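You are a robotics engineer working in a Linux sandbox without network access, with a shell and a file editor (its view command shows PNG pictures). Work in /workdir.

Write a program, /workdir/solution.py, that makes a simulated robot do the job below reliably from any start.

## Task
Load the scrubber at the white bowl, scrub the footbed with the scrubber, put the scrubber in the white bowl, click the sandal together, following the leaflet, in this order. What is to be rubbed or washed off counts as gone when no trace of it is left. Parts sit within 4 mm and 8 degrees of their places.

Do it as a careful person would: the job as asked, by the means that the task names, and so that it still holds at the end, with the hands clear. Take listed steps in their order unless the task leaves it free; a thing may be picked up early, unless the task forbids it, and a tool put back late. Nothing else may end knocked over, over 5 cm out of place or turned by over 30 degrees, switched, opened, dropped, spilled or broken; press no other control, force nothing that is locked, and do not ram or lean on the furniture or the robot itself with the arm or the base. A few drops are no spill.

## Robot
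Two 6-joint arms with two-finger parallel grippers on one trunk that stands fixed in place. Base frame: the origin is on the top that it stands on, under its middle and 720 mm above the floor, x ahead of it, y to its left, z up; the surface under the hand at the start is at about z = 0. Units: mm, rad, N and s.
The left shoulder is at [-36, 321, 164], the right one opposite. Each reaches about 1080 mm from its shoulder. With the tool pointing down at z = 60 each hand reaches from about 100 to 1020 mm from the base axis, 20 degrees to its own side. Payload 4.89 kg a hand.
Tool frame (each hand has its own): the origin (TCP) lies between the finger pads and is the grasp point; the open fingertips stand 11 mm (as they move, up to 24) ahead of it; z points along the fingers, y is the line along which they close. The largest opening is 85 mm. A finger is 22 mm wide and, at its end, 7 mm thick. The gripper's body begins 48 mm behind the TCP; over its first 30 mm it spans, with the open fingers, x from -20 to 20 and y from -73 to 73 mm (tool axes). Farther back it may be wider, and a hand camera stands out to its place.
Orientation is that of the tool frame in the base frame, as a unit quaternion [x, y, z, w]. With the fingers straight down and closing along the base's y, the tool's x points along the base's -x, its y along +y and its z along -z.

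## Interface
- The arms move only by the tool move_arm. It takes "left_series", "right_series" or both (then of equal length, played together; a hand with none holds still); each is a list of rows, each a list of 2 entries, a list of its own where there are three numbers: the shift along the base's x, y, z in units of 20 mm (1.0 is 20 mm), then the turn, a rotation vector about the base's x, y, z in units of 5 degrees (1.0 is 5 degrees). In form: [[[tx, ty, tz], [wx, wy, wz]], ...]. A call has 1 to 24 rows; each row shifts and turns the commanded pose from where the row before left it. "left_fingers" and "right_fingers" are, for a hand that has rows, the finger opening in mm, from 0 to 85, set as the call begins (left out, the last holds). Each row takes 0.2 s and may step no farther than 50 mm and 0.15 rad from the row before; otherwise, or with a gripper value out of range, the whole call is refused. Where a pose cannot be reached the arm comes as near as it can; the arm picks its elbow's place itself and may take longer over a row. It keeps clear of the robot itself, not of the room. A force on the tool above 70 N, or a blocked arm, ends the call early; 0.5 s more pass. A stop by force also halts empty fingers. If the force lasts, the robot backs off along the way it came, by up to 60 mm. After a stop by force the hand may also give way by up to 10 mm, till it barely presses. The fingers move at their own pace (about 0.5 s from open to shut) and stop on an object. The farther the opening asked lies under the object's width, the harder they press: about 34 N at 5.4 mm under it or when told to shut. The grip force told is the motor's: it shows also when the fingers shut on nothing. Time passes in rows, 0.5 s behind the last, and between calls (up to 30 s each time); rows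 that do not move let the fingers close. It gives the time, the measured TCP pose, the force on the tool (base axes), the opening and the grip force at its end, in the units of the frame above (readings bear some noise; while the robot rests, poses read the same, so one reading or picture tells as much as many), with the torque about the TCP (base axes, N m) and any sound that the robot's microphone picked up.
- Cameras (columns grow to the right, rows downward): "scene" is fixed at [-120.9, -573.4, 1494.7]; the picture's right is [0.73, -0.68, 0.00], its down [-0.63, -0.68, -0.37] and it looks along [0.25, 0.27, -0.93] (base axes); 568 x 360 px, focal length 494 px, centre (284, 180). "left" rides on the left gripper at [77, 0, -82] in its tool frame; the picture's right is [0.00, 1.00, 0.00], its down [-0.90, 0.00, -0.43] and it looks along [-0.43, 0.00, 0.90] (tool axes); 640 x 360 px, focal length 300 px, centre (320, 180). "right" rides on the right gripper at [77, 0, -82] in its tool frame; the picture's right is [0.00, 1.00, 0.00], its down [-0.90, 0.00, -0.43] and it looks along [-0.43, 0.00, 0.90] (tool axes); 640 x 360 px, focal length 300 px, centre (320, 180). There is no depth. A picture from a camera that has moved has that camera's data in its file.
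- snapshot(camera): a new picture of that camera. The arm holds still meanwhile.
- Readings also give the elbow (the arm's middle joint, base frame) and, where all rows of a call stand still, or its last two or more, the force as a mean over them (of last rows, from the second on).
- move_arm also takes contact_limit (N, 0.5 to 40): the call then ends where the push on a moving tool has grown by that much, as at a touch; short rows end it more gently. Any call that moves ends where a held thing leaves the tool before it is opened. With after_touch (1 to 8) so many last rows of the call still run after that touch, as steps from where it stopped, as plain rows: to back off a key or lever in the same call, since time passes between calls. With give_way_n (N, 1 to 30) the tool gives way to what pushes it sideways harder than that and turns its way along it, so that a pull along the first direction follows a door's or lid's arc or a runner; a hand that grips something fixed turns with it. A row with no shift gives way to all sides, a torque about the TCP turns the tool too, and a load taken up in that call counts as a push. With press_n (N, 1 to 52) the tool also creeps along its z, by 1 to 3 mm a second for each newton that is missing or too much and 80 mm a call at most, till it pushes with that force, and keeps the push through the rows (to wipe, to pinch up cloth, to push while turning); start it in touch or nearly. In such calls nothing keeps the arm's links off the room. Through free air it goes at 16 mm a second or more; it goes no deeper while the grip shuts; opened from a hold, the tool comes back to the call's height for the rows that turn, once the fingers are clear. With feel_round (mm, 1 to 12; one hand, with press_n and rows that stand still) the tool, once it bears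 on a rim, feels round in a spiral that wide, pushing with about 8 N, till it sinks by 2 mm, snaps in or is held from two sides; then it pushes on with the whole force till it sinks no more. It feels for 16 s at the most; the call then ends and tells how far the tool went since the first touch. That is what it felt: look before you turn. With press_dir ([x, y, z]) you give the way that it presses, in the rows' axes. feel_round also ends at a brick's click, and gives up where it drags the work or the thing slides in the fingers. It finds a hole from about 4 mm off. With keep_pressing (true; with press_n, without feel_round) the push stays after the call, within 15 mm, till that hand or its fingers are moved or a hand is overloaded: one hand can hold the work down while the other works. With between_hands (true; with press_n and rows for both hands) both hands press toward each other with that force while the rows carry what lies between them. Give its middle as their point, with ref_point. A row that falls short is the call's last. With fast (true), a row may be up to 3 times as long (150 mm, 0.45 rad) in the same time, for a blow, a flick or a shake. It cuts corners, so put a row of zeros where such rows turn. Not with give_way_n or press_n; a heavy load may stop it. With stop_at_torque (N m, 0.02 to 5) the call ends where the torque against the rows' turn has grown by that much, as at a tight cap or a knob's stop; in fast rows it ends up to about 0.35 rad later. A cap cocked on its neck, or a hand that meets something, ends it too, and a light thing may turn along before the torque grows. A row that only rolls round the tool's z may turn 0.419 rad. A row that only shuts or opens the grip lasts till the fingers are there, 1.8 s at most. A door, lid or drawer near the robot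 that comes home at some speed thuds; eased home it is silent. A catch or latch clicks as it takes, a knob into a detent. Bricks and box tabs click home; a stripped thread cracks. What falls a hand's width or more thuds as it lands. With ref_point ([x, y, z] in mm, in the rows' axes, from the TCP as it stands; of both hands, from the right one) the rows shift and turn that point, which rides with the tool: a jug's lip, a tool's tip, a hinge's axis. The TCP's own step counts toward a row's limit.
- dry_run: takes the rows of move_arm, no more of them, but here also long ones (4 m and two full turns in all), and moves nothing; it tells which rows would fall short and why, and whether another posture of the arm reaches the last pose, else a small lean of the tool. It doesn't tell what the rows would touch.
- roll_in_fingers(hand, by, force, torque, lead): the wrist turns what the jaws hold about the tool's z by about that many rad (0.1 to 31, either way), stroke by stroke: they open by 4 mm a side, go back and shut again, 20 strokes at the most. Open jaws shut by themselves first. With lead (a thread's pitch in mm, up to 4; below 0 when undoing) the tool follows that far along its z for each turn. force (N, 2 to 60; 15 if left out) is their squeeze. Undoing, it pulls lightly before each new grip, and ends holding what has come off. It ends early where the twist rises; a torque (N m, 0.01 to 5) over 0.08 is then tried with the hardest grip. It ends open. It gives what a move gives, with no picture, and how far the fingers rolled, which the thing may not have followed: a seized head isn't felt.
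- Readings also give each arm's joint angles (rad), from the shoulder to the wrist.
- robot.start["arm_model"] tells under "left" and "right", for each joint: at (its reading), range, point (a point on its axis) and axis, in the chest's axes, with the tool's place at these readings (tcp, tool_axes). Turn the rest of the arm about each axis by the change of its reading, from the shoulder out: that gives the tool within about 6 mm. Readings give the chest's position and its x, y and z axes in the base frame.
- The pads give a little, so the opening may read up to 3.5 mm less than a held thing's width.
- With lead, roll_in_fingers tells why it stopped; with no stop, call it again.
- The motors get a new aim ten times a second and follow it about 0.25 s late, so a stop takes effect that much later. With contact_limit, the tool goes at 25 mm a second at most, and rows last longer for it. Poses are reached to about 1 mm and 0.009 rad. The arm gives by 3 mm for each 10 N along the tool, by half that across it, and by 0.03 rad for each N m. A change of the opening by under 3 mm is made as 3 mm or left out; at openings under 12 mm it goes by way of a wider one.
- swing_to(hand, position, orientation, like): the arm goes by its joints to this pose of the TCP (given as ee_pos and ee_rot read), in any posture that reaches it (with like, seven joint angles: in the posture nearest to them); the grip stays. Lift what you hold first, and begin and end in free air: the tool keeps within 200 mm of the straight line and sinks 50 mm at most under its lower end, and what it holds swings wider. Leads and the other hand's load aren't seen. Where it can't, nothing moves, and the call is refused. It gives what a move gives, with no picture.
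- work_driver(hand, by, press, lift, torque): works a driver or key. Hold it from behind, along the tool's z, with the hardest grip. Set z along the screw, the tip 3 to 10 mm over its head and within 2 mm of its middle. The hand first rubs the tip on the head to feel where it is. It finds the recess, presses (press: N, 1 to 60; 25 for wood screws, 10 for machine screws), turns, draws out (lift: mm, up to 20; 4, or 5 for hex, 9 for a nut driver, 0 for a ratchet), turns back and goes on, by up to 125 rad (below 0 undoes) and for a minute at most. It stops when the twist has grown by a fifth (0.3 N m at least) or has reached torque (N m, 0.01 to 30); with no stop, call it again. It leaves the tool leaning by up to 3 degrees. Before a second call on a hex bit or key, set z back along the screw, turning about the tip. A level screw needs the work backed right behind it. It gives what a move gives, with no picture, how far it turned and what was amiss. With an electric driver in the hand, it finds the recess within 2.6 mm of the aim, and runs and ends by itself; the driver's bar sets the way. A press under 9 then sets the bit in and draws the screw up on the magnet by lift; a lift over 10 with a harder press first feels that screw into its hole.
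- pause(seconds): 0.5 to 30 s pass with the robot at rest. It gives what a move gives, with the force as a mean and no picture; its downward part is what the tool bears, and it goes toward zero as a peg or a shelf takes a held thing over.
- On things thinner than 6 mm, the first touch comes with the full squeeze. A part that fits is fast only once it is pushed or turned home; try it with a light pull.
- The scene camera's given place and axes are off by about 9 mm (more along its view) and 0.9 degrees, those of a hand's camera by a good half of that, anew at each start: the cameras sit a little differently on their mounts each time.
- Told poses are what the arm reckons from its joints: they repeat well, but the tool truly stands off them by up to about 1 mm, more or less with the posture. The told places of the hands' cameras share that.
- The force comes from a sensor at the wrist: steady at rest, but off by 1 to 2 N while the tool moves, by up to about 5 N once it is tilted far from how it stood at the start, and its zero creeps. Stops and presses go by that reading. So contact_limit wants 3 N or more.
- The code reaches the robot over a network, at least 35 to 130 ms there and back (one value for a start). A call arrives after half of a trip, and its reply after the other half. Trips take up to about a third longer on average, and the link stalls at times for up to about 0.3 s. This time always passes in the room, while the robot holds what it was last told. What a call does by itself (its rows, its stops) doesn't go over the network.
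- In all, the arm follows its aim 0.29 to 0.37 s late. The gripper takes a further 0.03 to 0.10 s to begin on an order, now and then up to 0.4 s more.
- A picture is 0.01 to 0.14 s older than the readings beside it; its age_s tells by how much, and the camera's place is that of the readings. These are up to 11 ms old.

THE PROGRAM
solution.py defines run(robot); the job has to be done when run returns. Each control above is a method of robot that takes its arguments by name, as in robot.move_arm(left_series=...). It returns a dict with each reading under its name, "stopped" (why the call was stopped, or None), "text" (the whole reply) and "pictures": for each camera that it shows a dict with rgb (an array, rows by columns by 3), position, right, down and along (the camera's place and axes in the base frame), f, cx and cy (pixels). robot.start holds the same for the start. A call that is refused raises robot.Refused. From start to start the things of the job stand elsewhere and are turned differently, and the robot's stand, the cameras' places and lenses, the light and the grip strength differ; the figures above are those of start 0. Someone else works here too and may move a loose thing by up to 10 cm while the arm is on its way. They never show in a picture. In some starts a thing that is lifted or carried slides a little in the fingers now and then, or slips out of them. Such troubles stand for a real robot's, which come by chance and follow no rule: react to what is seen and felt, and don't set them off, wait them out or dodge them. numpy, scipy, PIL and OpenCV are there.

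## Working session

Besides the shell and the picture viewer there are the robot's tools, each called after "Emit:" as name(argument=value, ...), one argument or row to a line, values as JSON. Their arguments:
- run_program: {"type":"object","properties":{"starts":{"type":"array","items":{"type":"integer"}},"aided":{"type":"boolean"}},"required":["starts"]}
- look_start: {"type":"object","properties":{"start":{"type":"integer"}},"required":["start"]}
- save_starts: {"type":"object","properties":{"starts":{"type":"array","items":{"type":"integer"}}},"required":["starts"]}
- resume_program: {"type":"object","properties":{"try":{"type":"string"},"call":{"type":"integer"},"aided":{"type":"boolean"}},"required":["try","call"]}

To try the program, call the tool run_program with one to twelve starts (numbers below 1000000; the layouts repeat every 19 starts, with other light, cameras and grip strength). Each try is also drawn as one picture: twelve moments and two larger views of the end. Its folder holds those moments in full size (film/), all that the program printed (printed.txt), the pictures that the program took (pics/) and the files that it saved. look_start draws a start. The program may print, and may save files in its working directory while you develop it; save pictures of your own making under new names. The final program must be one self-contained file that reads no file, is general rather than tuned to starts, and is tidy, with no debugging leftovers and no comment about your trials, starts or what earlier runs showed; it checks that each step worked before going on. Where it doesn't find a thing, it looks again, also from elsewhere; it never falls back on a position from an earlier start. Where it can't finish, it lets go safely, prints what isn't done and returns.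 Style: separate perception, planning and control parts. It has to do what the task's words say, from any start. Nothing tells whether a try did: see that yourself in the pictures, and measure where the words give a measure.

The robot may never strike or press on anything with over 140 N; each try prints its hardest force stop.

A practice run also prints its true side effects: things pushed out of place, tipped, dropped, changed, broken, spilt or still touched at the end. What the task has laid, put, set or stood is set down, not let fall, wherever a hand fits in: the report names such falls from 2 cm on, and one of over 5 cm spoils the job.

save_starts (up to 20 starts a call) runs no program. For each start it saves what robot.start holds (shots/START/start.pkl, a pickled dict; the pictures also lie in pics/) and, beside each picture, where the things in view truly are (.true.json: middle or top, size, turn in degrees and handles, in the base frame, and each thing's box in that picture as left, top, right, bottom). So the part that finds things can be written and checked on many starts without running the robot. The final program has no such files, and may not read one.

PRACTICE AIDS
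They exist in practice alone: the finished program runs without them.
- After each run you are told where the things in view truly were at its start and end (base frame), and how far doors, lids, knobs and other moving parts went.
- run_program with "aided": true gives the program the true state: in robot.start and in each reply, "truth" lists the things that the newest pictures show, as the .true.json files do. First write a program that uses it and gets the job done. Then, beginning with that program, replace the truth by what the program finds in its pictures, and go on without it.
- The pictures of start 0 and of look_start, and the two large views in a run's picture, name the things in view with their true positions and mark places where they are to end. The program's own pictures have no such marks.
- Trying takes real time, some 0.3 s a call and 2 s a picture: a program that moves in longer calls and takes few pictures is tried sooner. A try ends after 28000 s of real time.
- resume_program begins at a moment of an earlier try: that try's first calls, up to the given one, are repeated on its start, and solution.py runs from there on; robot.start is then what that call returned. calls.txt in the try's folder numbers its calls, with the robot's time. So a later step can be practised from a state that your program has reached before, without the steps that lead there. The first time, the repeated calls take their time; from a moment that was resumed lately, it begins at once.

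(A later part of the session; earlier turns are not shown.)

```bash
cd /workdir && cat src/f_job.py
```

```text
PARKED = {"left": hand_pose((330, 280, 420)), "right": hand_pose((120, -220, 700))}

# The first look round: for each picture the spot on the table, the distance, the yaw and the slant.
SURVEY = {
    "right": [((380, -390), 340, 0, 0), ((380, -370), 300, -90, 20), ((390, -350), 300, 0, 30),
              ((400, -330), 300, 45, 40), ((370, -340), 300, 100, 15), ((280, -90), 330, 90, 25),
              ((270, -70), 330, 0, 5)],
    "left": [((290, 200), 380, 0, 5), ((300, 170), 330, -60, 30), ((280, -80), 350, 0, 5),
             ((380, -200), 300, -150, 15), ((340, -300), 300, -90, 35), ((340, -300), 320, 0, 15),
             ((340, -280), 300, 80, 10)],
}

# For each part: how deep it engages, the push that takes it home, whether it clicks there, and the
# offsets along and across the sole at which it is tried.
Fitting = collections.namedtuple("Fitting", "depth push clicks probes")
ROUND_ABOUT = [(0, 0), (0, 0), (0, 0), (0, 1.2), (0, -1.2), (1.2, 0), (-1.2, 0)]
FITTINGS = {**dict.fromkeys(PADS, Fitting(10, 8, False, ROUND_ABOUT)),
            FOOTBED: Fitting(8, 4, False, [(0, 0), (0, 0), (1.5, 0), (-1.5, 0)]),
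            **dict.fromkeys(STRAPS, Fitting(8, 26, True, ROUND_ABOUT)), BUCKLE: Fitting(6, 26, True, ROUND_ABOUT)}


def trace(*words):
    pass


class Job:
    """The steps of the job, each checked and tried again where it fails."""

    def __init__(self, robot):
        self.arms = {side: Arm(robot, side) for side in ("left", "right")}
        self.arm = self.arms["left"]
        self.scene = Scene()
        self.scrubber_home, self.passes = None, 0
        self.probes = {part: itertools.cycle(fitting.probes) for part, fitting in FITTINGS.items()}

    def steps(self):
        mounts = [(f"put the {part.name} in", functools.partial(self.mount, part))
                  for part in (*PADS, FOOTBED, *STRAPS, BUCKLE)]
        return [("look round", self.survey), ("load the scrubber and scrub the footbed", self.clean),
                ("put the scrubber in the white bowl", self.put_scrubber_away), *mounts]

    def attempt(self, step, tries=8):
        for count in range(tries):
            try:
                if count:
                    self.back_off()
                return step()
            except Setback as setback:
                print("Setback:", setback)
                if isinstance(setback, Dropped):
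                    self.scene.lose(setback.thing, setback.pose)
        raise Unfinished

    def finish(self):
        """Sets down whatever is still held and takes the hands away."""
        for side, arm in self.arms.items():
            for step in (self.put_aside, self.lower_and_let_go):
                if arm.load:
                    with contextlib.suppress(Unfinished):
                        self.attempt(lambda: (self.use(side), arm.load and step()), 2)
        with contextlib.suppress(Unfinished):
            self.attempt(self.park, 2)

    # --- Moving about -----------------------------------------------------------------

    def park(self):
        self.travel(at_height(self.arm.pose, max(self.arm.pose[2, 3], 260)))
        self.travel(PARKED[self.arm.side], FULL_OPENING)

    def use(self, side):
        """Parks the other arm, so that this one has the table to itself."""
        if self.arm.side != side:
            self.park()
            self.arm = self.arms[side]

    def travel(self, end, fingers=None):
        """Goes to the pose above all that stands on the table; empty fingers are set on the way."""
        arm, scene = self.arm, self.scene
        load, fingers = (carry(arm.in_hand, arm.load.skin[::3]), None) if arm.load else (None, fingers)
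        if max(gap(arm.pose, end)) < 1 and (fingers is None or abs(fingers - arm.opening) < 2):
            return
        obstacles = np.vstack([scene.obstacles(arm.load), [(0, 0, 50)]])
        opening = max(arm.opening, fingers or 0)
        try:
            arm.move(route(arm.reach, arm.pose, end, opening, obstacles, load), fingers)
        except OutOfReach:
            arm.move(route(arm.reach, arm.pose, end, opening, obstacles, load, 330.0))

    def back_off(self):
        arm = self.arm
        if arm.pose[2, 3] < 160:
            arm.call(straight(arm.pose, arm.reach.within(raised(arm.pose, 50)), 15.0))

    # --- Looking ----------------------------------------------------------------------

    def look_round(self, side):
        self.use(side)
        views = []
        for spot, distance, yaw, slant in SURVEY[side]:
            self.travel(viewpoint((*spot, 10), distance, yaw, slant), FULL_OPENING)
            views.append(self.arm.look())
        return views

    def look_at(self, spot, distance, count):
        """Pictures of a spot from different sides."""
        arm, views = self.arm, []
        ends = viewpoints(arm.reach, spot, distance, self.scene.obstacles(arm.load), 130.0 if arm.load else 0.0)
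        for end in filter(arm.can_reach, ends):
            self.travel(end, FULL_OPENING)
            views.append(arm.look())
            if len(views) == count:
                break
        return views

    def survey(self):
        scene, views, spots = self.scene, {}, []
        for side in ("right", "left"):
            views[side] = self.look_round(side)
            spots.append(calibrate(self.arm.camera, views[side]))
        scene.clutter = standing_clutter(np.vstack(spots))
        scene.find(CUP, views["right"], ((200, 480), (-720, -200)))
        for thing in (SOLE, FOOTBED, *PADS, *STRAPS, BUCKLE, BOWL, SCRUBBER):
            scene.find(thing, views["left" if thing in (BOWL, SCRUBBER) else "right"])
        lying = self.known(FOOTBED)
        scene.poses[BOARD] = shift(*lying[:2, 3], 0) @ turn(Z, bearing(lying[:3, 0])) @ BOARD_IN_FOOTBED
        loose = scene.obstacles(CUP, BOARD)[len(scene.clutter):]
        scene.clutter = scene.clutter[KDTree(loose).query(scene.clutter)[0] > 12]

    def known(self, thing):
        if thing not in self.scene.poses:
            self.look_for(thing)
        return self.scene.poses[thing]

    def look_for(self, thing):
        """Finds a thing that is not where it was: first near that place, then on the whole table."""
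        arm, scene = self.arm, self.scene
        last = scene.poses.get(thing, scene.fallen.get(thing))
        if last is not None:
            spot = carry(last, thing.middle) * (1, 1, 0)
            views = self.look_at(spot, 330, 4)
            if views and scene.find(thing, views, [(at - 160, at + 160) for at in spot[:2]]):
                return
        for side in [arm.side] + [side for side in self.arms if side != arm.side]:
            if not self.arms[side].load and scene.find(thing, self.look_round(side)):
                self.use(arm.side)
                return
        self.use(arm.side)
        raise Setback(f"the {thing.name} is not to be seen")

    def confirm(self, thing, views, leeway=RESTING, support=0.5):
        """Corrects a thing's pose, searching for it if need be; tells whether it was still about there."""
        believed = self.scene.poses[thing]
        if not self.scene.follow(thing, views, leeway, support):
            self.look_for(thing)
        away, turned = misfit(thing, self.scene.poses[thing], believed)
        if away > 6 or turned > 8:
            print(f"The {thing.name} is not where it was.")
        return away <= 6 and turned <= 8

    def look_with_load(self):
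        """Takes a picture and corrects from it how the load sits in the hand."""
        arm = self.arm
        view = arm.look()
        fit = fit_in_hand(arm.load, view, arm.in_hand, arm.grip.squash)
        trace("in hand", arm.load.name, fit)
        if is_clear(fit, 0.45):
            arm.in_hand = fit.pose
            view.held = arm.load, arm.in_hand
        return view

    # --- Taking and putting -----------------------------------------------------------

    def choose(self, thing, options, goals, sides, there):
        """The best transfer that an arm can carry out, or None."""
        for side in sides:
            arm, answers = self.arms[side], {}
            found = transfers(arm.reach, thing, self.scene.poses[thing], options, goals,
                              self.scene.obstacles(thing), there)
            if found:
                self.use(side)
            for transfer in found[:40]:
                for tool in (transfer.pose @ transfer.grip.tool, transfer.goal @ transfer.grip.tool):
                    key = tool.round(1).tobytes()
                    if key not in answers:
                        answers[key] = arm.can_reach(tool)
                    if not answers[key]:
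                        break
                else:
                    return transfer
        return None

    def take(self, thing, transfer):
        """Takes the thing; returns False if it turns out to have been moved."""
        arm, scene, grip = self.arm, self.scene, transfer.grip
        hover, opening = shift(APPROACH * transfer.approach) @ transfer.pose @ grip.tool, grip.width + grip.slack
        self.travel(hover, opening)
        if not self.confirm(thing, [arm.look()]):
            return False
        self.travel(hover, opening)
        pose = min(variants(thing, scene.poses[thing]), key=lambda variant: gap(variant, transfer.pose)[1])
        tool = pose @ grip.tool
        arm.line(shift(45 * transfer.approach) @ tool)
        if not arm.feel(tool) or gap(arm.pose, tool)[0] < 2:
            arm.set_fingers(grip.width - SQUEEZE)
        trace("grip", thing.name, tool, gap(arm.pose, tool)[0], arm.opening, arm.squeeze, arm.force)
        if arm.squeeze < LEAST_HOLD or arm.opening > grip.width + 3:
            arm.set_fingers(opening)
            arm.line(hover, 20.0)
            self.look_for(thing)
            raise Setback(f"the fingers did not close on the {thing.name}")
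        arm.hold(thing, grip, pose)
        arm.move([raised(arm.pose, height) for height in (3, 8, 16, 28, 45)])
        self.look_with_load()
        return True

    def fetch(self, thing, plan_goals, sides):
        """Ends with the thing in a hand that can bring it to a goal; lays it ready first if need be."""
        for side, arm in self.arms.items():
            if arm.load:
                self.use(side)
                if arm.load is thing and arm.grip in FINAL_GRIPS[thing] and arm.swivel() < 15:
                    return
                self.put_aside()
        for _ in range(5):
            self.known(thing)
            goals, there = plan_goals()
            transfer = self.choose(thing, FINAL_GRIPS[thing], goals, sides, there)
            if transfer is None:
                self.lay_ready(thing, sides)
            elif self.take(thing, transfer):
                return
        raise Setback(f"the {thing.name} could not be taken")

    def places_for(self, thing, rests):
        """Goals at which a thing can wait for a better grip."""
        scene = self.scene
        if thing is SCRUBBER:
            return [(0.0, shift(self.scrubber_home) @ turn(Z, yaw)) for yaw in range(0, 360, 15)]
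        return free_places(thing, scene.poses[BOARD], scene.obstacles(thing), rests)

    def lay_ready(self, thing, sides):
        """Stands a thing that lies badly on a free place; one that is upside down goes on its edge first."""
        there = self.scene.obstacles(thing)
        rests = thing.rests[:1] if tilt_of(self.scene.poses[thing]) < 125 else \
            [rest for rest in thing.rests if abs(rest[2, 2]) < 0.5]
        transfer = self.choose(thing, HELPING_GRIPS[thing], self.places_for(thing, rests), sides, there)
        if transfer is None:
            self.look_for(thing)
            raise Setback(f"there is no way to take the {thing.name}")
        if self.take(thing, transfer):
            self.set_down(transfer.goal)

    def put_aside(self):
        """Sets the load down on a free place."""
        arm, thing = self.arm, self.arm.load
        obstacles, ranked = self.scene.obstacles(thing), []
        for cost, goal in self.places_for(thing, thing.rests[:1]):
            ranked.append((cost + arm.reach.strain(goal @ inverse(arm.in_hand)), goal))
        for cost, goal in sorted(ranked, key=lambda entry: entry[0])[:60]:
            tool = goal @ inverse(arm.in_hand)
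            if cost < NO_WAY and clearance(arm.reach, tool, arm.grip.width + 9, obstacles) > 0 and arm.can_reach(tool):
                return self.set_down(goal)
        return self.lower_and_let_go()

    def lower_and_let_go(self):
        arm, thing = self.arm, self.arm.load
        arm.feel(at_height(arm.pose, 10), 3.0)
        arm.let_go()
        self.scene.lose(thing, arm.pose @ arm.in_hand)
        arm.line(raised(arm.pose, 60), 15.0)

    def set_down(self, goal, margin=14):
        """Lowers the load to the goal, feeling its way over the last part, and lets go."""
        arm, thing = self.arm, self.arm.load
        self.travel(raised(goal, margin + 16) @ inverse(arm.in_hand))
        self.look_with_load()
        tool = goal @ inverse(arm.in_hand)
        arm.line(raised(tool, margin))
        arm.feel(raised(tool, -8), 3.0)
        trace("set down", thing.name, arm.pose[2, 3] - tool[2, 3], arm.force)
        if arm.pose[2, 3] > tool[2, 3] + 9:
            raise Setback(f"the {thing.name} met something on its way down")
        self.scene.place(thing, at_height(arm.pose @ arm.in_hand, goal[2, 3]))
        arm.let_go()
        away = unit(Z - 2 * arm.pose[:3, 2])
        arm.move([shift(far * away) @ arm.pose for far in (5, 12, 22, 40, 65)])

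    # --- Scrubbing --------------------------------------------------------------------

    def upright_tools(self, place):
        """The tool poses that hold the scrubber upright at a place, the easiest first."""
        arm, obstacles = self.arm, self.scene.obstacles(SCRUBBER)
        tools = [shift(place) @ turn(Z, yaw) @ inverse(arm.in_hand) for yaw in range(0, 360, 15)]
        costs = [arm.reach.strain(tool) + gap(tool, arm.pose)[1] / 200 for tool in tools]
        return [tools[k] for k in np.argsort(costs)
                if costs[k] < NO_WAY and clearance(arm.reach, tools[k], arm.grip.width + 9, obstacles) > 0.3]

    def over_bowl(self):
        """Brings the scrubber over the bowl; returns the pose at which it stands on the bowl's floor."""
        arm, scene = self.arm, self.scene
        for _ in range(3):
            floor = np.r_[self.known(BOWL)[:2, 3], BOWL_FLOOR]
            tool = next(filter(arm.can_reach, self.upright_tools(floor)), None)
            if tool is None:
                self.put_aside()
                break
            goal = tool @ arm.in_hand
            self.travel(stood_back(tool, 35, 85))
            if self.confirm(BOWL, [self.look_with_load()], (4, 4, 0.1, 0.02, 0.02, 0.02)):
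                return pose_of(goal, np.r_[scene.poses[BOWL][:2, 3], BOWL_FLOOR])
        raise Setback("the scrubber could not be brought to the bowl")

    def load_scrubber(self):
        arm = self.arm
        tool = self.over_bowl() @ inverse(arm.in_hand)
        self.travel(raised(tool, 72))
        arm.feel(raised(tool, -6), 3.0)
        trace("dip", arm.pose[2, 3] - tool[2, 3])
        if arm.pose[2, 3] > tool[2, 3] + 9:
            raise Setback("the scrubber did not reach the bottom of the bowl")
        soaking, dripping = [arm.pose] * 6, [raised(tool, 45)] * 6
        arm.move(soaking + straight(arm.pose, dripping[0], 10.0) + dripping + straight(dripping[0], raised(tool, 75), 15.0))

    def scrubbing_goals(self):
        """Upright scrubber poses at the footbed's far end, the better the more its strokes follow the jaws."""
        footbed = self.known(FOOTBED)
        ends = carry(footbed, [(x, 0, FOOTBED_TOP) for x in (-SCRUB_END, SCRUB_END)])
        far = max(ends, key=lambda end: np.linalg.norm(end - self.arms["left"].reach.base))
        level = pose_of(turn(Z, bearing(footbed[:3, 0])), far)
        goals = [(abs(off) / 20, level @ turn(Z, yaw + off)) for yaw in (0, 180) for off in (0, 10, -10, 20, -20)]
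        return goals, self.scene.obstacles(SCRUBBER)

    def scrub(self, start, end):
        """One pass of crosswise strokes along the footbed."""
        arm, scene = self.arm, self.scene
        goals = sorted(self.scrubbing_goals()[0], key=lambda goal: goal[0] + arm.reach.strain(goal[1] @ arm.grip.tool))
        goal = next((goal for _, goal in goals if arm.can_reach(goal @ arm.grip.tool)), None)
        if goal is None:
            self.put_aside()
            raise Setback("the footbed is out of reach with this grip")

        def tool_at(point):
            return pose_of(goal, carry(scene.poses[FOOTBED], point)) @ inverse(arm.in_hand)

        points = strokes(start, end)
        self.travel(stood_back(tool_at((0, 0, FOOTBED_TOP)), 70, 100))
        if not self.confirm(FOOTBED, [self.look_with_load()], (4, 4, 0.3, 0.1, 0.1, 3)):
            raise Setback("the footbed was moved")
        first = tool_at(points[0])
        self.travel(raised(first, 14))
        if not arm.feel(raised(first, -10), 3.0):
            raise Setback("the scrubber did not touch the footbed")
        trace("touch", arm.pose[2, 3] - first[2, 3])
        for k in range(0, len(points), 24):
            arm.move([at_height(tool_at(point), arm.pose[2, 3]) for point in points[k:k + 24]],
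                     press_n=5, press_dir=[0, 0, -1])
        trace("scrub", arm.pose[:3, 3], arm.force)
        arm.line(raised(arm.pose, 40), 15.0)
        self.look_with_load()

    def dirt_left(self):
        self.use("right")
        views = self.look_at(carry(self.scene.poses[FOOTBED], (0, 0, FOOTBED_TOP)), 230, 2)
        self.confirm(FOOTBED, views)
        return False

    def clean(self):
        """Loads the scrubber and scrubs, two times at least, till the pictures show no dirt."""
        if self.scrubber_home is None:
            self.scrubber_home = self.known(SCRUBBER)[:3, 3] * (1, 1, 0)
        while self.passes < 2 or self.dirt_left():
            self.fetch(SCRUBBER, self.scrubbing_goals, ["left"])
            self.load_scrubber()
            way = (-1) ** self.passes
            self.scrub(-way * SCRUB_END, way * SCRUB_END)
            self.passes += 1

    def put_scrubber_away(self):
        def goals():
            floor = shift(*self.known(BOWL)[:2, 3], BOWL_FLOOR)
            return [(0.0, floor @ turn(Z, yaw)) for yaw in range(0, 360, 15)], self.scene.obstacles(SCRUBBER)

        def is_in_bowl():
            self.use("left")
            views = self.look_at(self.known(BOWL)[:3, 3], 330, 1)
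            return any(shows_in_bowl(view, self.scene.poses[BOWL]) for view in views)

        if not self.arms["left"].load and is_in_bowl():
            return
        self.fetch(SCRUBBER, goals, ["left"])
        self.set_down(self.over_bowl(), 66)
        if not is_in_bowl():
            self.scene.lose(SCRUBBER, self.scene.poses[SCRUBBER])
            raise Setback("the scrubber does not show in the bowl")

    # --- Assembly ---------------------------------------------------------------------

    def seats(self, part):
        seat = self.known(SOLE) @ SEATS[part][0]
        return [seat @ alike for alike in part.alike if alike[2, 2] > 0]

    def mount(self, part):
        scene = self.scene

        def goals():
            seats, there = self.seats(part), scene.obstacles(part)
            return [(0.0, seat) for seat in seats], there[np.linalg.norm(there - seats[0][:3, 3], axis=1) > 75]

        if part is NARROW_STRAP and not self.arm.load and tilt_of(self.known(WIDE_STRAP)) > 45:
            self.lay_ready(WIDE_STRAP, ["right", "left"])
        self.fetch(part, goals, ["left", "right"] if part is FOOTBED else ["right", "left"])
        self.insert(part)
        self.check_seat(part)

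    def seat_tool(self, part):
        """The tool pose that has the held part in its seat."""
        arm = self.arm
        tools = [seat @ inverse(arm.in_hand) for seat in self.seats(part)]
        return min(tools, key=lambda tool: arm.reach.strain(tool) + gap(tool, arm.pose)[1] / 100)

    def line_up(self, part):
        """Locates the sole from both sides of the held part; ends with that part just above its seat."""
        views = []
        for along in (55, -55):
            tool = self.seat_tool(part)
            self.travel(shift(along * unit(tool[:3, 1] * (1, 1, 0))) @ raised(tool, 65))
            views.append(self.look_with_load())
        if self.confirm(SOLE, views, FLAT):
            self.travel(raised(self.seat_tool(part), FITTINGS[part].depth + 16))
            if self.confirm(SOLE, [self.arm.look()], UNMOVED, 0.35):
                return
        raise Setback("the sole was moved")

    def insert(self, part):
        """Pushes the held part home and lets go; if it does not go in, sets it down for a new grip."""
        arm, scene, fitting = self.arm, self.scene, FITTINGS[part]
        for _ in range(2 if arm.can_reach(self.seat_tool(part)) else 0):
            self.line_up(part)
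            tool = shift(scene.poses[SOLE][:3, :2] @ next(self.probes[part])) @ self.seat_tool(part)
            self.travel(raised(tool, fitting.depth + 16))
            arm.line(raised(tool, fitting.depth + 12), 5.0)
            arm.snapped = False
            arm.feel(raised(tool, -6))
            trace("felt", (arm.pose[:3, 3] - tool[:3, 3]) @ scene.poses[SOLE][:3, :3], arm.force, arm.snapped)
            reached = arm.press(fitting.push)
            trace("pressed", (reached[:3, 3] - tool[:3, 3]) @ scene.poses[SOLE][:3, :3], arm.force, arm.snapped)
            if arm.snapped or (not fitting.clicks and reached[2, 3] < tool[2, 3] + 4):
                scene.place(part, tool @ arm.in_hand)
                arm.let_go()
                arm.move([raised(arm.pose, height) for height in (5, 12, 22, 45, 75)])
                return
            arm.line(raised(tool, fitting.depth + 16), 6.0)
        if part is FOOTBED:
            self.lower_and_let_go()
        else:
            self.put_aside()
        raise Setback(f"the {part.name} did not go home")

    def check_seat(self, part):
        """Looks whether the part sits in its seat now that the hand has let go."""
        scene, arm = self.scene, self.arm
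        views = [arm.look()]
        sole_seen = scene.follow(SOLE, views, FLAT)
        seen = scene.follow(part, views)
        trace("seated", part.name, sole_seen, seen, *misfit(part, scene.poses[part], self.seats(part)[0]))
        scene.mounted.append(part)


def run(robot):
    job = Job(robot)
    steps = job.steps()
    try:
        while steps:
            job.attempt(steps[0][1])
            print("Done:", steps.pop(0)[0])
    except Unfinished:
        print("Not done:", "; ".join(name for name, _ in steps))
    job.finish()
```

```bash
cd /workdir && cat src/a_geometry.py src/b_models.py
```

```text
"""Scrub the footbed and click the buckle sandal together.

The file has five parts: geometry, models of the things, perception, planning and control.
Lengths are in mm and angles in degrees unless a name says otherwise; poses are 4x4 matrices.
"""
import collections
import contextlib
import copy
import dataclasses
import functools
import itertools

import cv2
import numpy as np
from scipy.interpolate import CubicSpline
from scipy.ndimage import maximum_filter
from scipy.optimize import least_squares
from scipy.spatial import ConvexHull, KDTree
from scipy.spatial.transform import Rotation

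# ======================================================================================
# Geometry
# ======================================================================================

X, Y, Z = np.eye(3)


def shift(x, y=None, z=None):
    pose = np.eye(4)
    pose[:3, 3] = x if y is None else (x, y, z)
    return pose


def turn(axis, degrees):
    pose = np.eye(4)
    pose[:3, :3] = Rotation.from_rotvec(np.radians(degrees) * np.asarray(axis, float)).as_matrix()
    return pose


def pose_of(rotation, position):
    pose = shift(position)
    pose[:3, :3] = rotation[:3, :3]
    return pose


def inverse(pose):
    return pose_of(pose[:3, :3].T, -pose[:3, :3].T @ pose[:3, 3])


def carry(pose, points):
    return np.asarray(points, float) @ pose[:3, :3].T + pose[:3, 3]


def unit(vectors):
    vectors = np.asarray(vectors, float)
    return vectors / np.maximum(np.linalg.norm(vectors, axis=-1, keepdims=True), 1e-9)


def wrap(degrees):
    return (degrees + 180) % 360 - 180


def bearing(vector):
    return np.degrees(np.arctan2(vector[1], vector[0]))


def angle_between(a, b):
    return np.degrees(np.arccos(np.clip(unit(a) @ unit(b), -1, 1)))


def rotation_between(start, end):
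    """Rotation vector (degrees, base axes) that turns one pose into the other."""
    return np.degrees(Rotation.from_matrix(end[:3, :3] @ start[:3, :3].T).as_rotvec())


def gap(a, b):
    return np.linalg.norm(a[:3, 3] - b[:3, 3]), np.linalg.norm(rotation_between(a, b))


def nudged(pose, step):
    """The pose shifted by step[:3] and turned about its own origin by step[3:], in base axes."""
    spin = Rotation.from_rotvec(np.radians(step[3:])).as_matrix()
    return pose_of(spin @ pose[:3, :3], pose[:3, 3] + step[:3])


def swing(start, end):
    """The shortest turn that takes one direction to the other."""
    return turn(unit(np.cross(start, end)), angle_between(start, end))


def raised(pose, height):
    return shift(0, 0, height) @ pose


def at_height(pose, height):
    return raised(pose, height - pose[2, 3])


DOWN = turn(Y, 180)


def hand_pose(position, yaw=0.0, lean=0.0):
    """Fingers down, turned by yaw; a positive lean tips the camera's side of the hand upward."""
    return shift(position) @ turn(Z, yaw) @ turn(Y, lean) @ DOWN


# ======================================================================================
# Models of the things and of the hand
# ======================================================================================
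# A model is a union of convex pieces, each given by its corner points. A thing's origin is
# the middle of its underside; on the sandal, x points to the toe.

TABLE_TOP, BOARD_TOP = 0.0, 8.0


def box(xs, ys, zs):
    return np.array(list(itertools.product(xs, ys, zs)), float)


def rounded(half_x, half_y, radius, steps=5):
    """Outline of a rectangle with round corners."""
    points = []
    for quarter, (sx, sy) in enumerate(((1, 1), (-1, 1), (-1, -1), (1, -1))):
        angles = np.radians(90 * quarter + np.linspace(0, 90, steps))
        points.append(np.c_[sx * (half_x - radius) + radius * np.cos(angles),
                            sy * (half_y - radius) + radius * np.sin(angles)])
    return np.vstack(points)


def circle(radius, x=0.0, y=0.0, steps=24):
    angles = np.arange(steps) * 2 * np.pi / steps
    return np.c_[x + radius * np.cos(angles), y + radius * np.sin(angles)]


def stack(*levels):
    """The piece that joins flat outlines, each given with its height."""
    return np.vstack([np.c_[outline, np.full(len(outline), z)] for outline, z in levels])


def prism(outline, bottom, top):
    return stack((outline, bottom), (outline, top))


def slab(knots, profile, cuts):
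    """A smooth outline, drawn in by (height, inset) steps and cut at some x into pieces."""
    knots = np.vstack([knots, knots[:1]])
    along = np.r_[0, np.cumsum(np.linalg.norm(np.diff(knots, axis=0), axis=1))]
    curve = CubicSpline(along, knots, bc_type="periodic")
    at = np.linspace(0, along[-1], 140, endpoint=False)
    outline, inward = curve(at), unit(curve(at, 1)) @ [[0, 1], [-1, 0]]
    spans = [(outline[:, 0] > a - 2.5) & (outline[:, 0] < b + 2.5) for a, b in zip(cuts, cuts[1:])]
    return [stack(*[((outline + inset * inward)[span], z) for z, inset in profile]) for span in spans]


def arch(knots, width, foot, block):
    """A strap: a band through (y, z, thickness) knots, with two feet and a block on top."""
    band = CubicSpline(np.arange(len(knots)), knots)
    sections = []
    for at in np.linspace(0, len(knots) - 1, 9):
        y, z, thickness = band(at)
        slope = unit(band(at, 1)[:2])
        rim = box((-width / 2, width / 2), (-thickness / 2, thickness / 2), (0,))
        sections.append(np.c_[rim[:, 0], y + slope[1] * rim[:, 1], z - slope[0] * rim[:, 1]])
    half = [np.vstack(pair) for pair in zip(sections, sections[1:])]
    half.append(box((-width / 2, width / 2), foot[:2], (0, foot[2])))
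    top = box((-width / 2, width / 2), (-block[0], block[0]), block[1:])
    return half + [piece * (1, -1, 1) for piece in half] + [top]


class Shape:
    """Pieces that show in a picture by one look; a flat mark is seen only from its front."""

    def __init__(self, look, pieces, weight=1.0, front=None):
        self.look, self.pieces, self.weight, self.front = look, pieces, weight, front
        self.corners = np.vstack(pieces)
        self.splits = np.cumsum([len(piece) for piece in pieces])[:-1]


class Thing:
    """A body with marks, the turns that leave it alike, and the ways in which it can rest."""

    def __init__(self, name, body, marks=(), alike=(), rests=(), round_=False):
        self.name, self.body, self.marks, self.round = name, body, list(marks), round_
        corners = np.vstack([shape.corners for shape in (body, *marks)])
        self.middle = (corners.min(axis=0) + corners.max(axis=0)) / 2
        self.radius = np.linalg.norm(corners - self.middle, axis=1).max()
        about = shift(self.middle)
        self.alike = [np.eye(4)] + [about @ spin @ inverse(about) for spin in alike]
        self.rests = []
        for spin in (np.eye(4), *rests):
            rest = spin @ inverse(about)
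            self.rests.append(raised(rest, -carry(rest, corners)[:, 2].min()))
        self.skin = skin_of([piece for shape in (body, *marks) for piece in shape.pieces
                             if shape.front is None])


def skin_of(pieces, spacing=3.0):
    """Points spread over the faces of the pieces."""
    points = []
    for piece in pieces:
        for a, b, c in piece[ConvexHull(piece, qhull_options="QJ").simplices]:
            count = int(max(np.linalg.norm([b - a, c - a, c - b], axis=1)) / spacing) + 1
            u, v = np.mgrid[0:count + 1, 0:count + 1].reshape(2, -1, 1) / count
            points.append((a + u * (b - a) + v * (c - a))[(u + v)[:, 0] < 1.001])
    points = np.vstack(points)
    return points[np.unique(np.round(points / spacing), axis=0, return_index=True)[1]]


HALF_TURN, FLIP, ON_SIDE, ON_END = turn(Z, 180), turn(X, 180), turn(Y, 90), turn(X, 90)
PAD_HEIGHT = 12.0


def make_pad(look, half_x, half_y, radius, holes):
    is_round = radius == half_x
    body = Shape(look, [prism(circle(radius, steps=32) if is_round else rounded(half_x, half_y, radius), 0, PAD_HEIGHT)])
    marks = [Shape("hole", [stack((circle(3.65, *hole), z)) for hole in holes], front=front)
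             for z, front in ((PAD_HEIGHT, Z), (0, -Z))]
    return Thing(look + " pad", body, marks, (HALF_TURN, FLIP, FLIP @ HALF_TURN),
                 (ON_SIDE, ON_END), is_round)


def make_strap(name, width, knots, foot, block, marks=()):
    thing = Thing(name, Shape("dark", arch(np.array(knots), width, foot, block)), marks,
                  (HALF_TURN,), (ON_SIDE, FLIP))
    thing.width, thing.top, thing.foot_y = width, block[2], (foot[0] + foot[1]) / 2
    return thing


GREEN_PAD = make_pad("green", 16.9, 26.85, 7.1, [(0, -14), (0, 14)])
ORANGE_PAD = make_pad("orange", 18.9, 14.95, 7.1, [(-9, 0), (9, 0)])
BLUE_PAD = make_pad("blue", 18.8, 18.8, 18.8, [(0, 0)])

NARROW_KNOTS = [(49.4, 10, 10.5), (48.7, 19, 6.9), (42.9, 31.4, 5.1), (32.2, 40.1, 5.4), (14, 44.7, 5.3)]
WIDE_KNOTS = [(42.4, 10.1, 10.8), (41.7, 25, 6.3), (37.3, 38.6, 5.1), (29.2, 49.4, 5.2), (14, 56.9, 5.4)]
STUD = Shape("pale", [box((-3.9, 3.9), (-3.9, 3.9), (68,))], 3.0, Z)
NARROW_STRAP = make_strap("narrow strap", 27.7, NARROW_KNOTS, (44.1, 53.8, 10), (15.1, 42, 48.7))
WIDE_STRAP = make_strap("wide strap", 41.6, WIDE_KNOTS, (37.4, 47.3, 10.5), (15.3, 54.1, 61.9), [STUD])
PADS, STRAPS = (GREEN_PAD, ORANGE_PAD, BLUE_PAD), (NARROW_STRAP, WIDE_STRAP)

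BUCKLE = Thing(
    "buckle", Shape("pale", [box((-16, 16), (-15, 15), (0, 10))], 0.0),
    [Shape("pale", [box((-15.1, 15.1), (-14.2, 14.2), (10,))], 0.5, Z),
     Shape("hole", [box((-11.5, 11.5), (y - 3.85, y + 3.85), (10,)) for y in (-6.2, 6.2)], 2.0, Z)],
    (HALF_TURN,), (FLIP, ON_SIDE, ON_END))

FOOTBED_KNOTS = [(-117.5, 0.5), (-108.2, -21.7), (-84.9, -32.3), (-64.1, -29.8), (-34, -25.9), (1.1, -30.3),
                 (28.6, -37.4), (58.4, -41.7), (90.9, -33.8), (111.2, -15), (117.2, 6.5), (110.1, 25.9),
                 (90.8, 37.6), (58.5, 41.8), (28.7, 38.1), (1.1, 30.8), (-34, 25.9), (-64.1, 29.7),
                 (-87.8, 31.9), (-108.7, 21.2)]
FOOTBED = Thing("footbed", Shape("pale", slab(FOOTBED_KNOTS, ((0, 2.5), (2.5, 0), (9, 0), (11.5, 2.2)),
                                              (-120, -72, -55, -40, -25, -10, 8, 28, 120))))
FOOTBED_TOP = 11.0

SOLE_KNOTS = [(-128, 0), (-119, -25.5), (-99, -40), (-75, -44.5), (-35, -47.5), (15, -53.5), (57.5, -57.5),
              (94, -48), (120, -24.5), (129, 7.5), (118, 37.5), (94, 52), (57.5, 56.5), (15, 53), (-35, 47.3),
              (-75, 44.5), (-99, 40), (-119, 26.5)]
SOLE_FLOOR, SOLE_LEDGE, SOLE_TOP = 10.0, 22.0, 30.0


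def pegs(look, *places):
    return Shape(look, [stack((circle(2.8, *at), SOLE_FLOOR), (circle(2.8, *at), 18.5), (circle(2.3, *at), 20))
                        for at in places])


def tabs(x, y, half_length, half_width=1.95):
    return Shape("pale", [box((x - half_length, x + half_length), (side * y - half_width, side * y + half_width),
                              (SOLE_TOP,)) for side in (-1, 1)], front=Z)


GREEN_PEGS, ORANGE_PEGS = pegs("green", (54, -14), (54, 14)), pegs("orange", (-23, 0), (-5, 0))
BLUE_PEGS, NARROW_TABS, WIDE_TABS = pegs("blue", (-76, 0)), tabs(56, 49.0, 9.4), tabs(-4, 42.5, 16.4)
SOLE = Thing(
    "sole",
    Shape("dark", slab(SOLE_KNOTS, ((0, 2), (4, 0), (SOLE_LEDGE, 0)), (-130, -70, -35, 5, 130))
          + slab(SOLE_KNOTS, ((SOLE_LEDGE, 0), (SOLE_TOP, 1)), (-130, -75, 90, 130))[::2], 0.1),
    [GREEN_PEGS, ORANGE_PEGS, BLUE_PEGS, NARROW_TABS, WIDE_TABS])

SCRUBBER = Thing(
    "scrubber", Shape("red", [stack((circle(10), 51), (circle(12.3), 54), (circle(12.3), 82), (circle(10), 85))]),
    [Shape("yellow", [prism(circle(16.6), 15, 25), prism(circle(8.5), 25, 53)]),
     Shape("dark", [prism(circle(14), 0, 15)], 0.0)], rests=(turn(Y, 95), turn(Y, 50)), round_=True)

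BOWL_FLOOR, BOWL_TOP, BOWL_RADIUS = 5.0, 60.5, 55.0
BOWL = Thing("white bowl", Shape("white", [stack((circle(47, steps=40), 0), (circle(BOWL_RADIUS, steps=40), BOWL_TOP))], 0.0),
             [Shape("white", [stack((circle(53.4, steps=48), BOWL_TOP))], front=Z)], round_=True)
BOWL.skin = BOWL.skin[(BOWL.skin[:, 2] < BOWL_TOP - 0.1) | (np.hypot(*BOWL.skin[:, :2].T) > BOWL_RADIUS - 4)]

CUP = Thing("cup", Shape("cream", [stack((circle(33, steps=32), 0), (circle(38, steps=32), 95))]), round_=True)

# The board, in the frame of the footbed that lies between its pins.
BOARD_IN_FOOTBED = shift(-1, 68, 0)
BOARD_HALF = np.array([145.0, 120.0])
BOARD = Thing("board", Shape("wood", [box(*np.outer(BOARD_HALF, (-1, 1)), (0, BOARD_TOP))] + [
    prism(circle(3, x + 1, y - 68, 8), BOARD_TOP, 21)
    for x, y in ((-76, 37), (-76, -36), (69, 46), (69, -45), (122, 8), (-121, 2))]))

# Each part's seat in the frame of the sole, and the marks of the sole that it then covers.
SEATS = {
    GREEN_PAD: (shift(54, 0, SOLE_FLOOR), GREEN_PEGS),
    ORANGE_PAD: (shift(-14, 0, SOLE_FLOOR), ORANGE_PEGS),
    BLUE_PAD: (shift(-76, 0, SOLE_FLOOR), BLUE_PEGS),
    FOOTBED: (shift(0, 0, SOLE_LEDGE), None),
    NARROW_STRAP: (shift(56, 0, SOLE_LEDGE), NARROW_TABS),
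    WIDE_STRAP: (shift(-4, 0, SOLE_LEDGE), WIDE_TABS),
    BUCKLE: (shift(-4, 0, SOLE_LEDGE + WIDE_STRAP.top), None),
}
SEATED_STUD = Shape("pale", [carry(SEATS[WIDE_STRAP][0], STUD.corners)], 3.0, Z)

MOUNT = shift(77, 0, -82) @ turn(Y, -25.45) @ turn(Z, 90)
FULL_OPENING = 85.0


def fingertip(opening):
    """How far the fingertips stand ahead of the grasp point."""
    return np.interp(opening, (0, 25, 40, 60, 72, 85), (24.1, 23.8, 22.4, 19.0, 15.8, 11.0))


def hand_boxes(opening):
    """The hand as (low corner, high corner) boxes in the tool frame; the first two are the pads."""
    inner, tip = opening / 2, fingertip(opening)
    finger = [((-11, inner, tip - 38), (11, inner + 7, tip)),
              ((-9, inner + 7, tip - 40), (9, inner + 13.5, tip - 7)),
              ((-14, inner, tip - 46), (14, inner + 22, tip - 36)),
              ((-20, inner - 8, tip - 62), (20, inner + 36, tip - 44))]
    boxes = []
    for low, high in finger:
        boxes += [(low, high), ((low[0], -high[1], low[2]), (high[0], -low[1], high[2]))]
    reach = min(76.0, inner + 62)
    boxes += [((-20, -reach, -100), (20, reach, tip - 62)), ((-18, -30, -100), (18, 30, -49)),
              ((-40, -40, -290), (40, 40, -98)), ((-56, -19, -124), (-30, 19, -83)),
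              ((38, -22, -128), (99, 22, -82))]
    return np.array(boxes, float)


def finger_pads(opening):
    """The two pads as the hand's own camera sees them."""
    face = np.vstack([rounded(11, 11, 4.0)[:10] + (0, -0.4), [(-11, -26.5), (11, -26.5)]])
    pad = prism(face, opening / 2, opening / 2 + 6.6)[:, (0, 2, 1)]
    return Shape("shade", [pad, pad * (1, -1, 1)])
```

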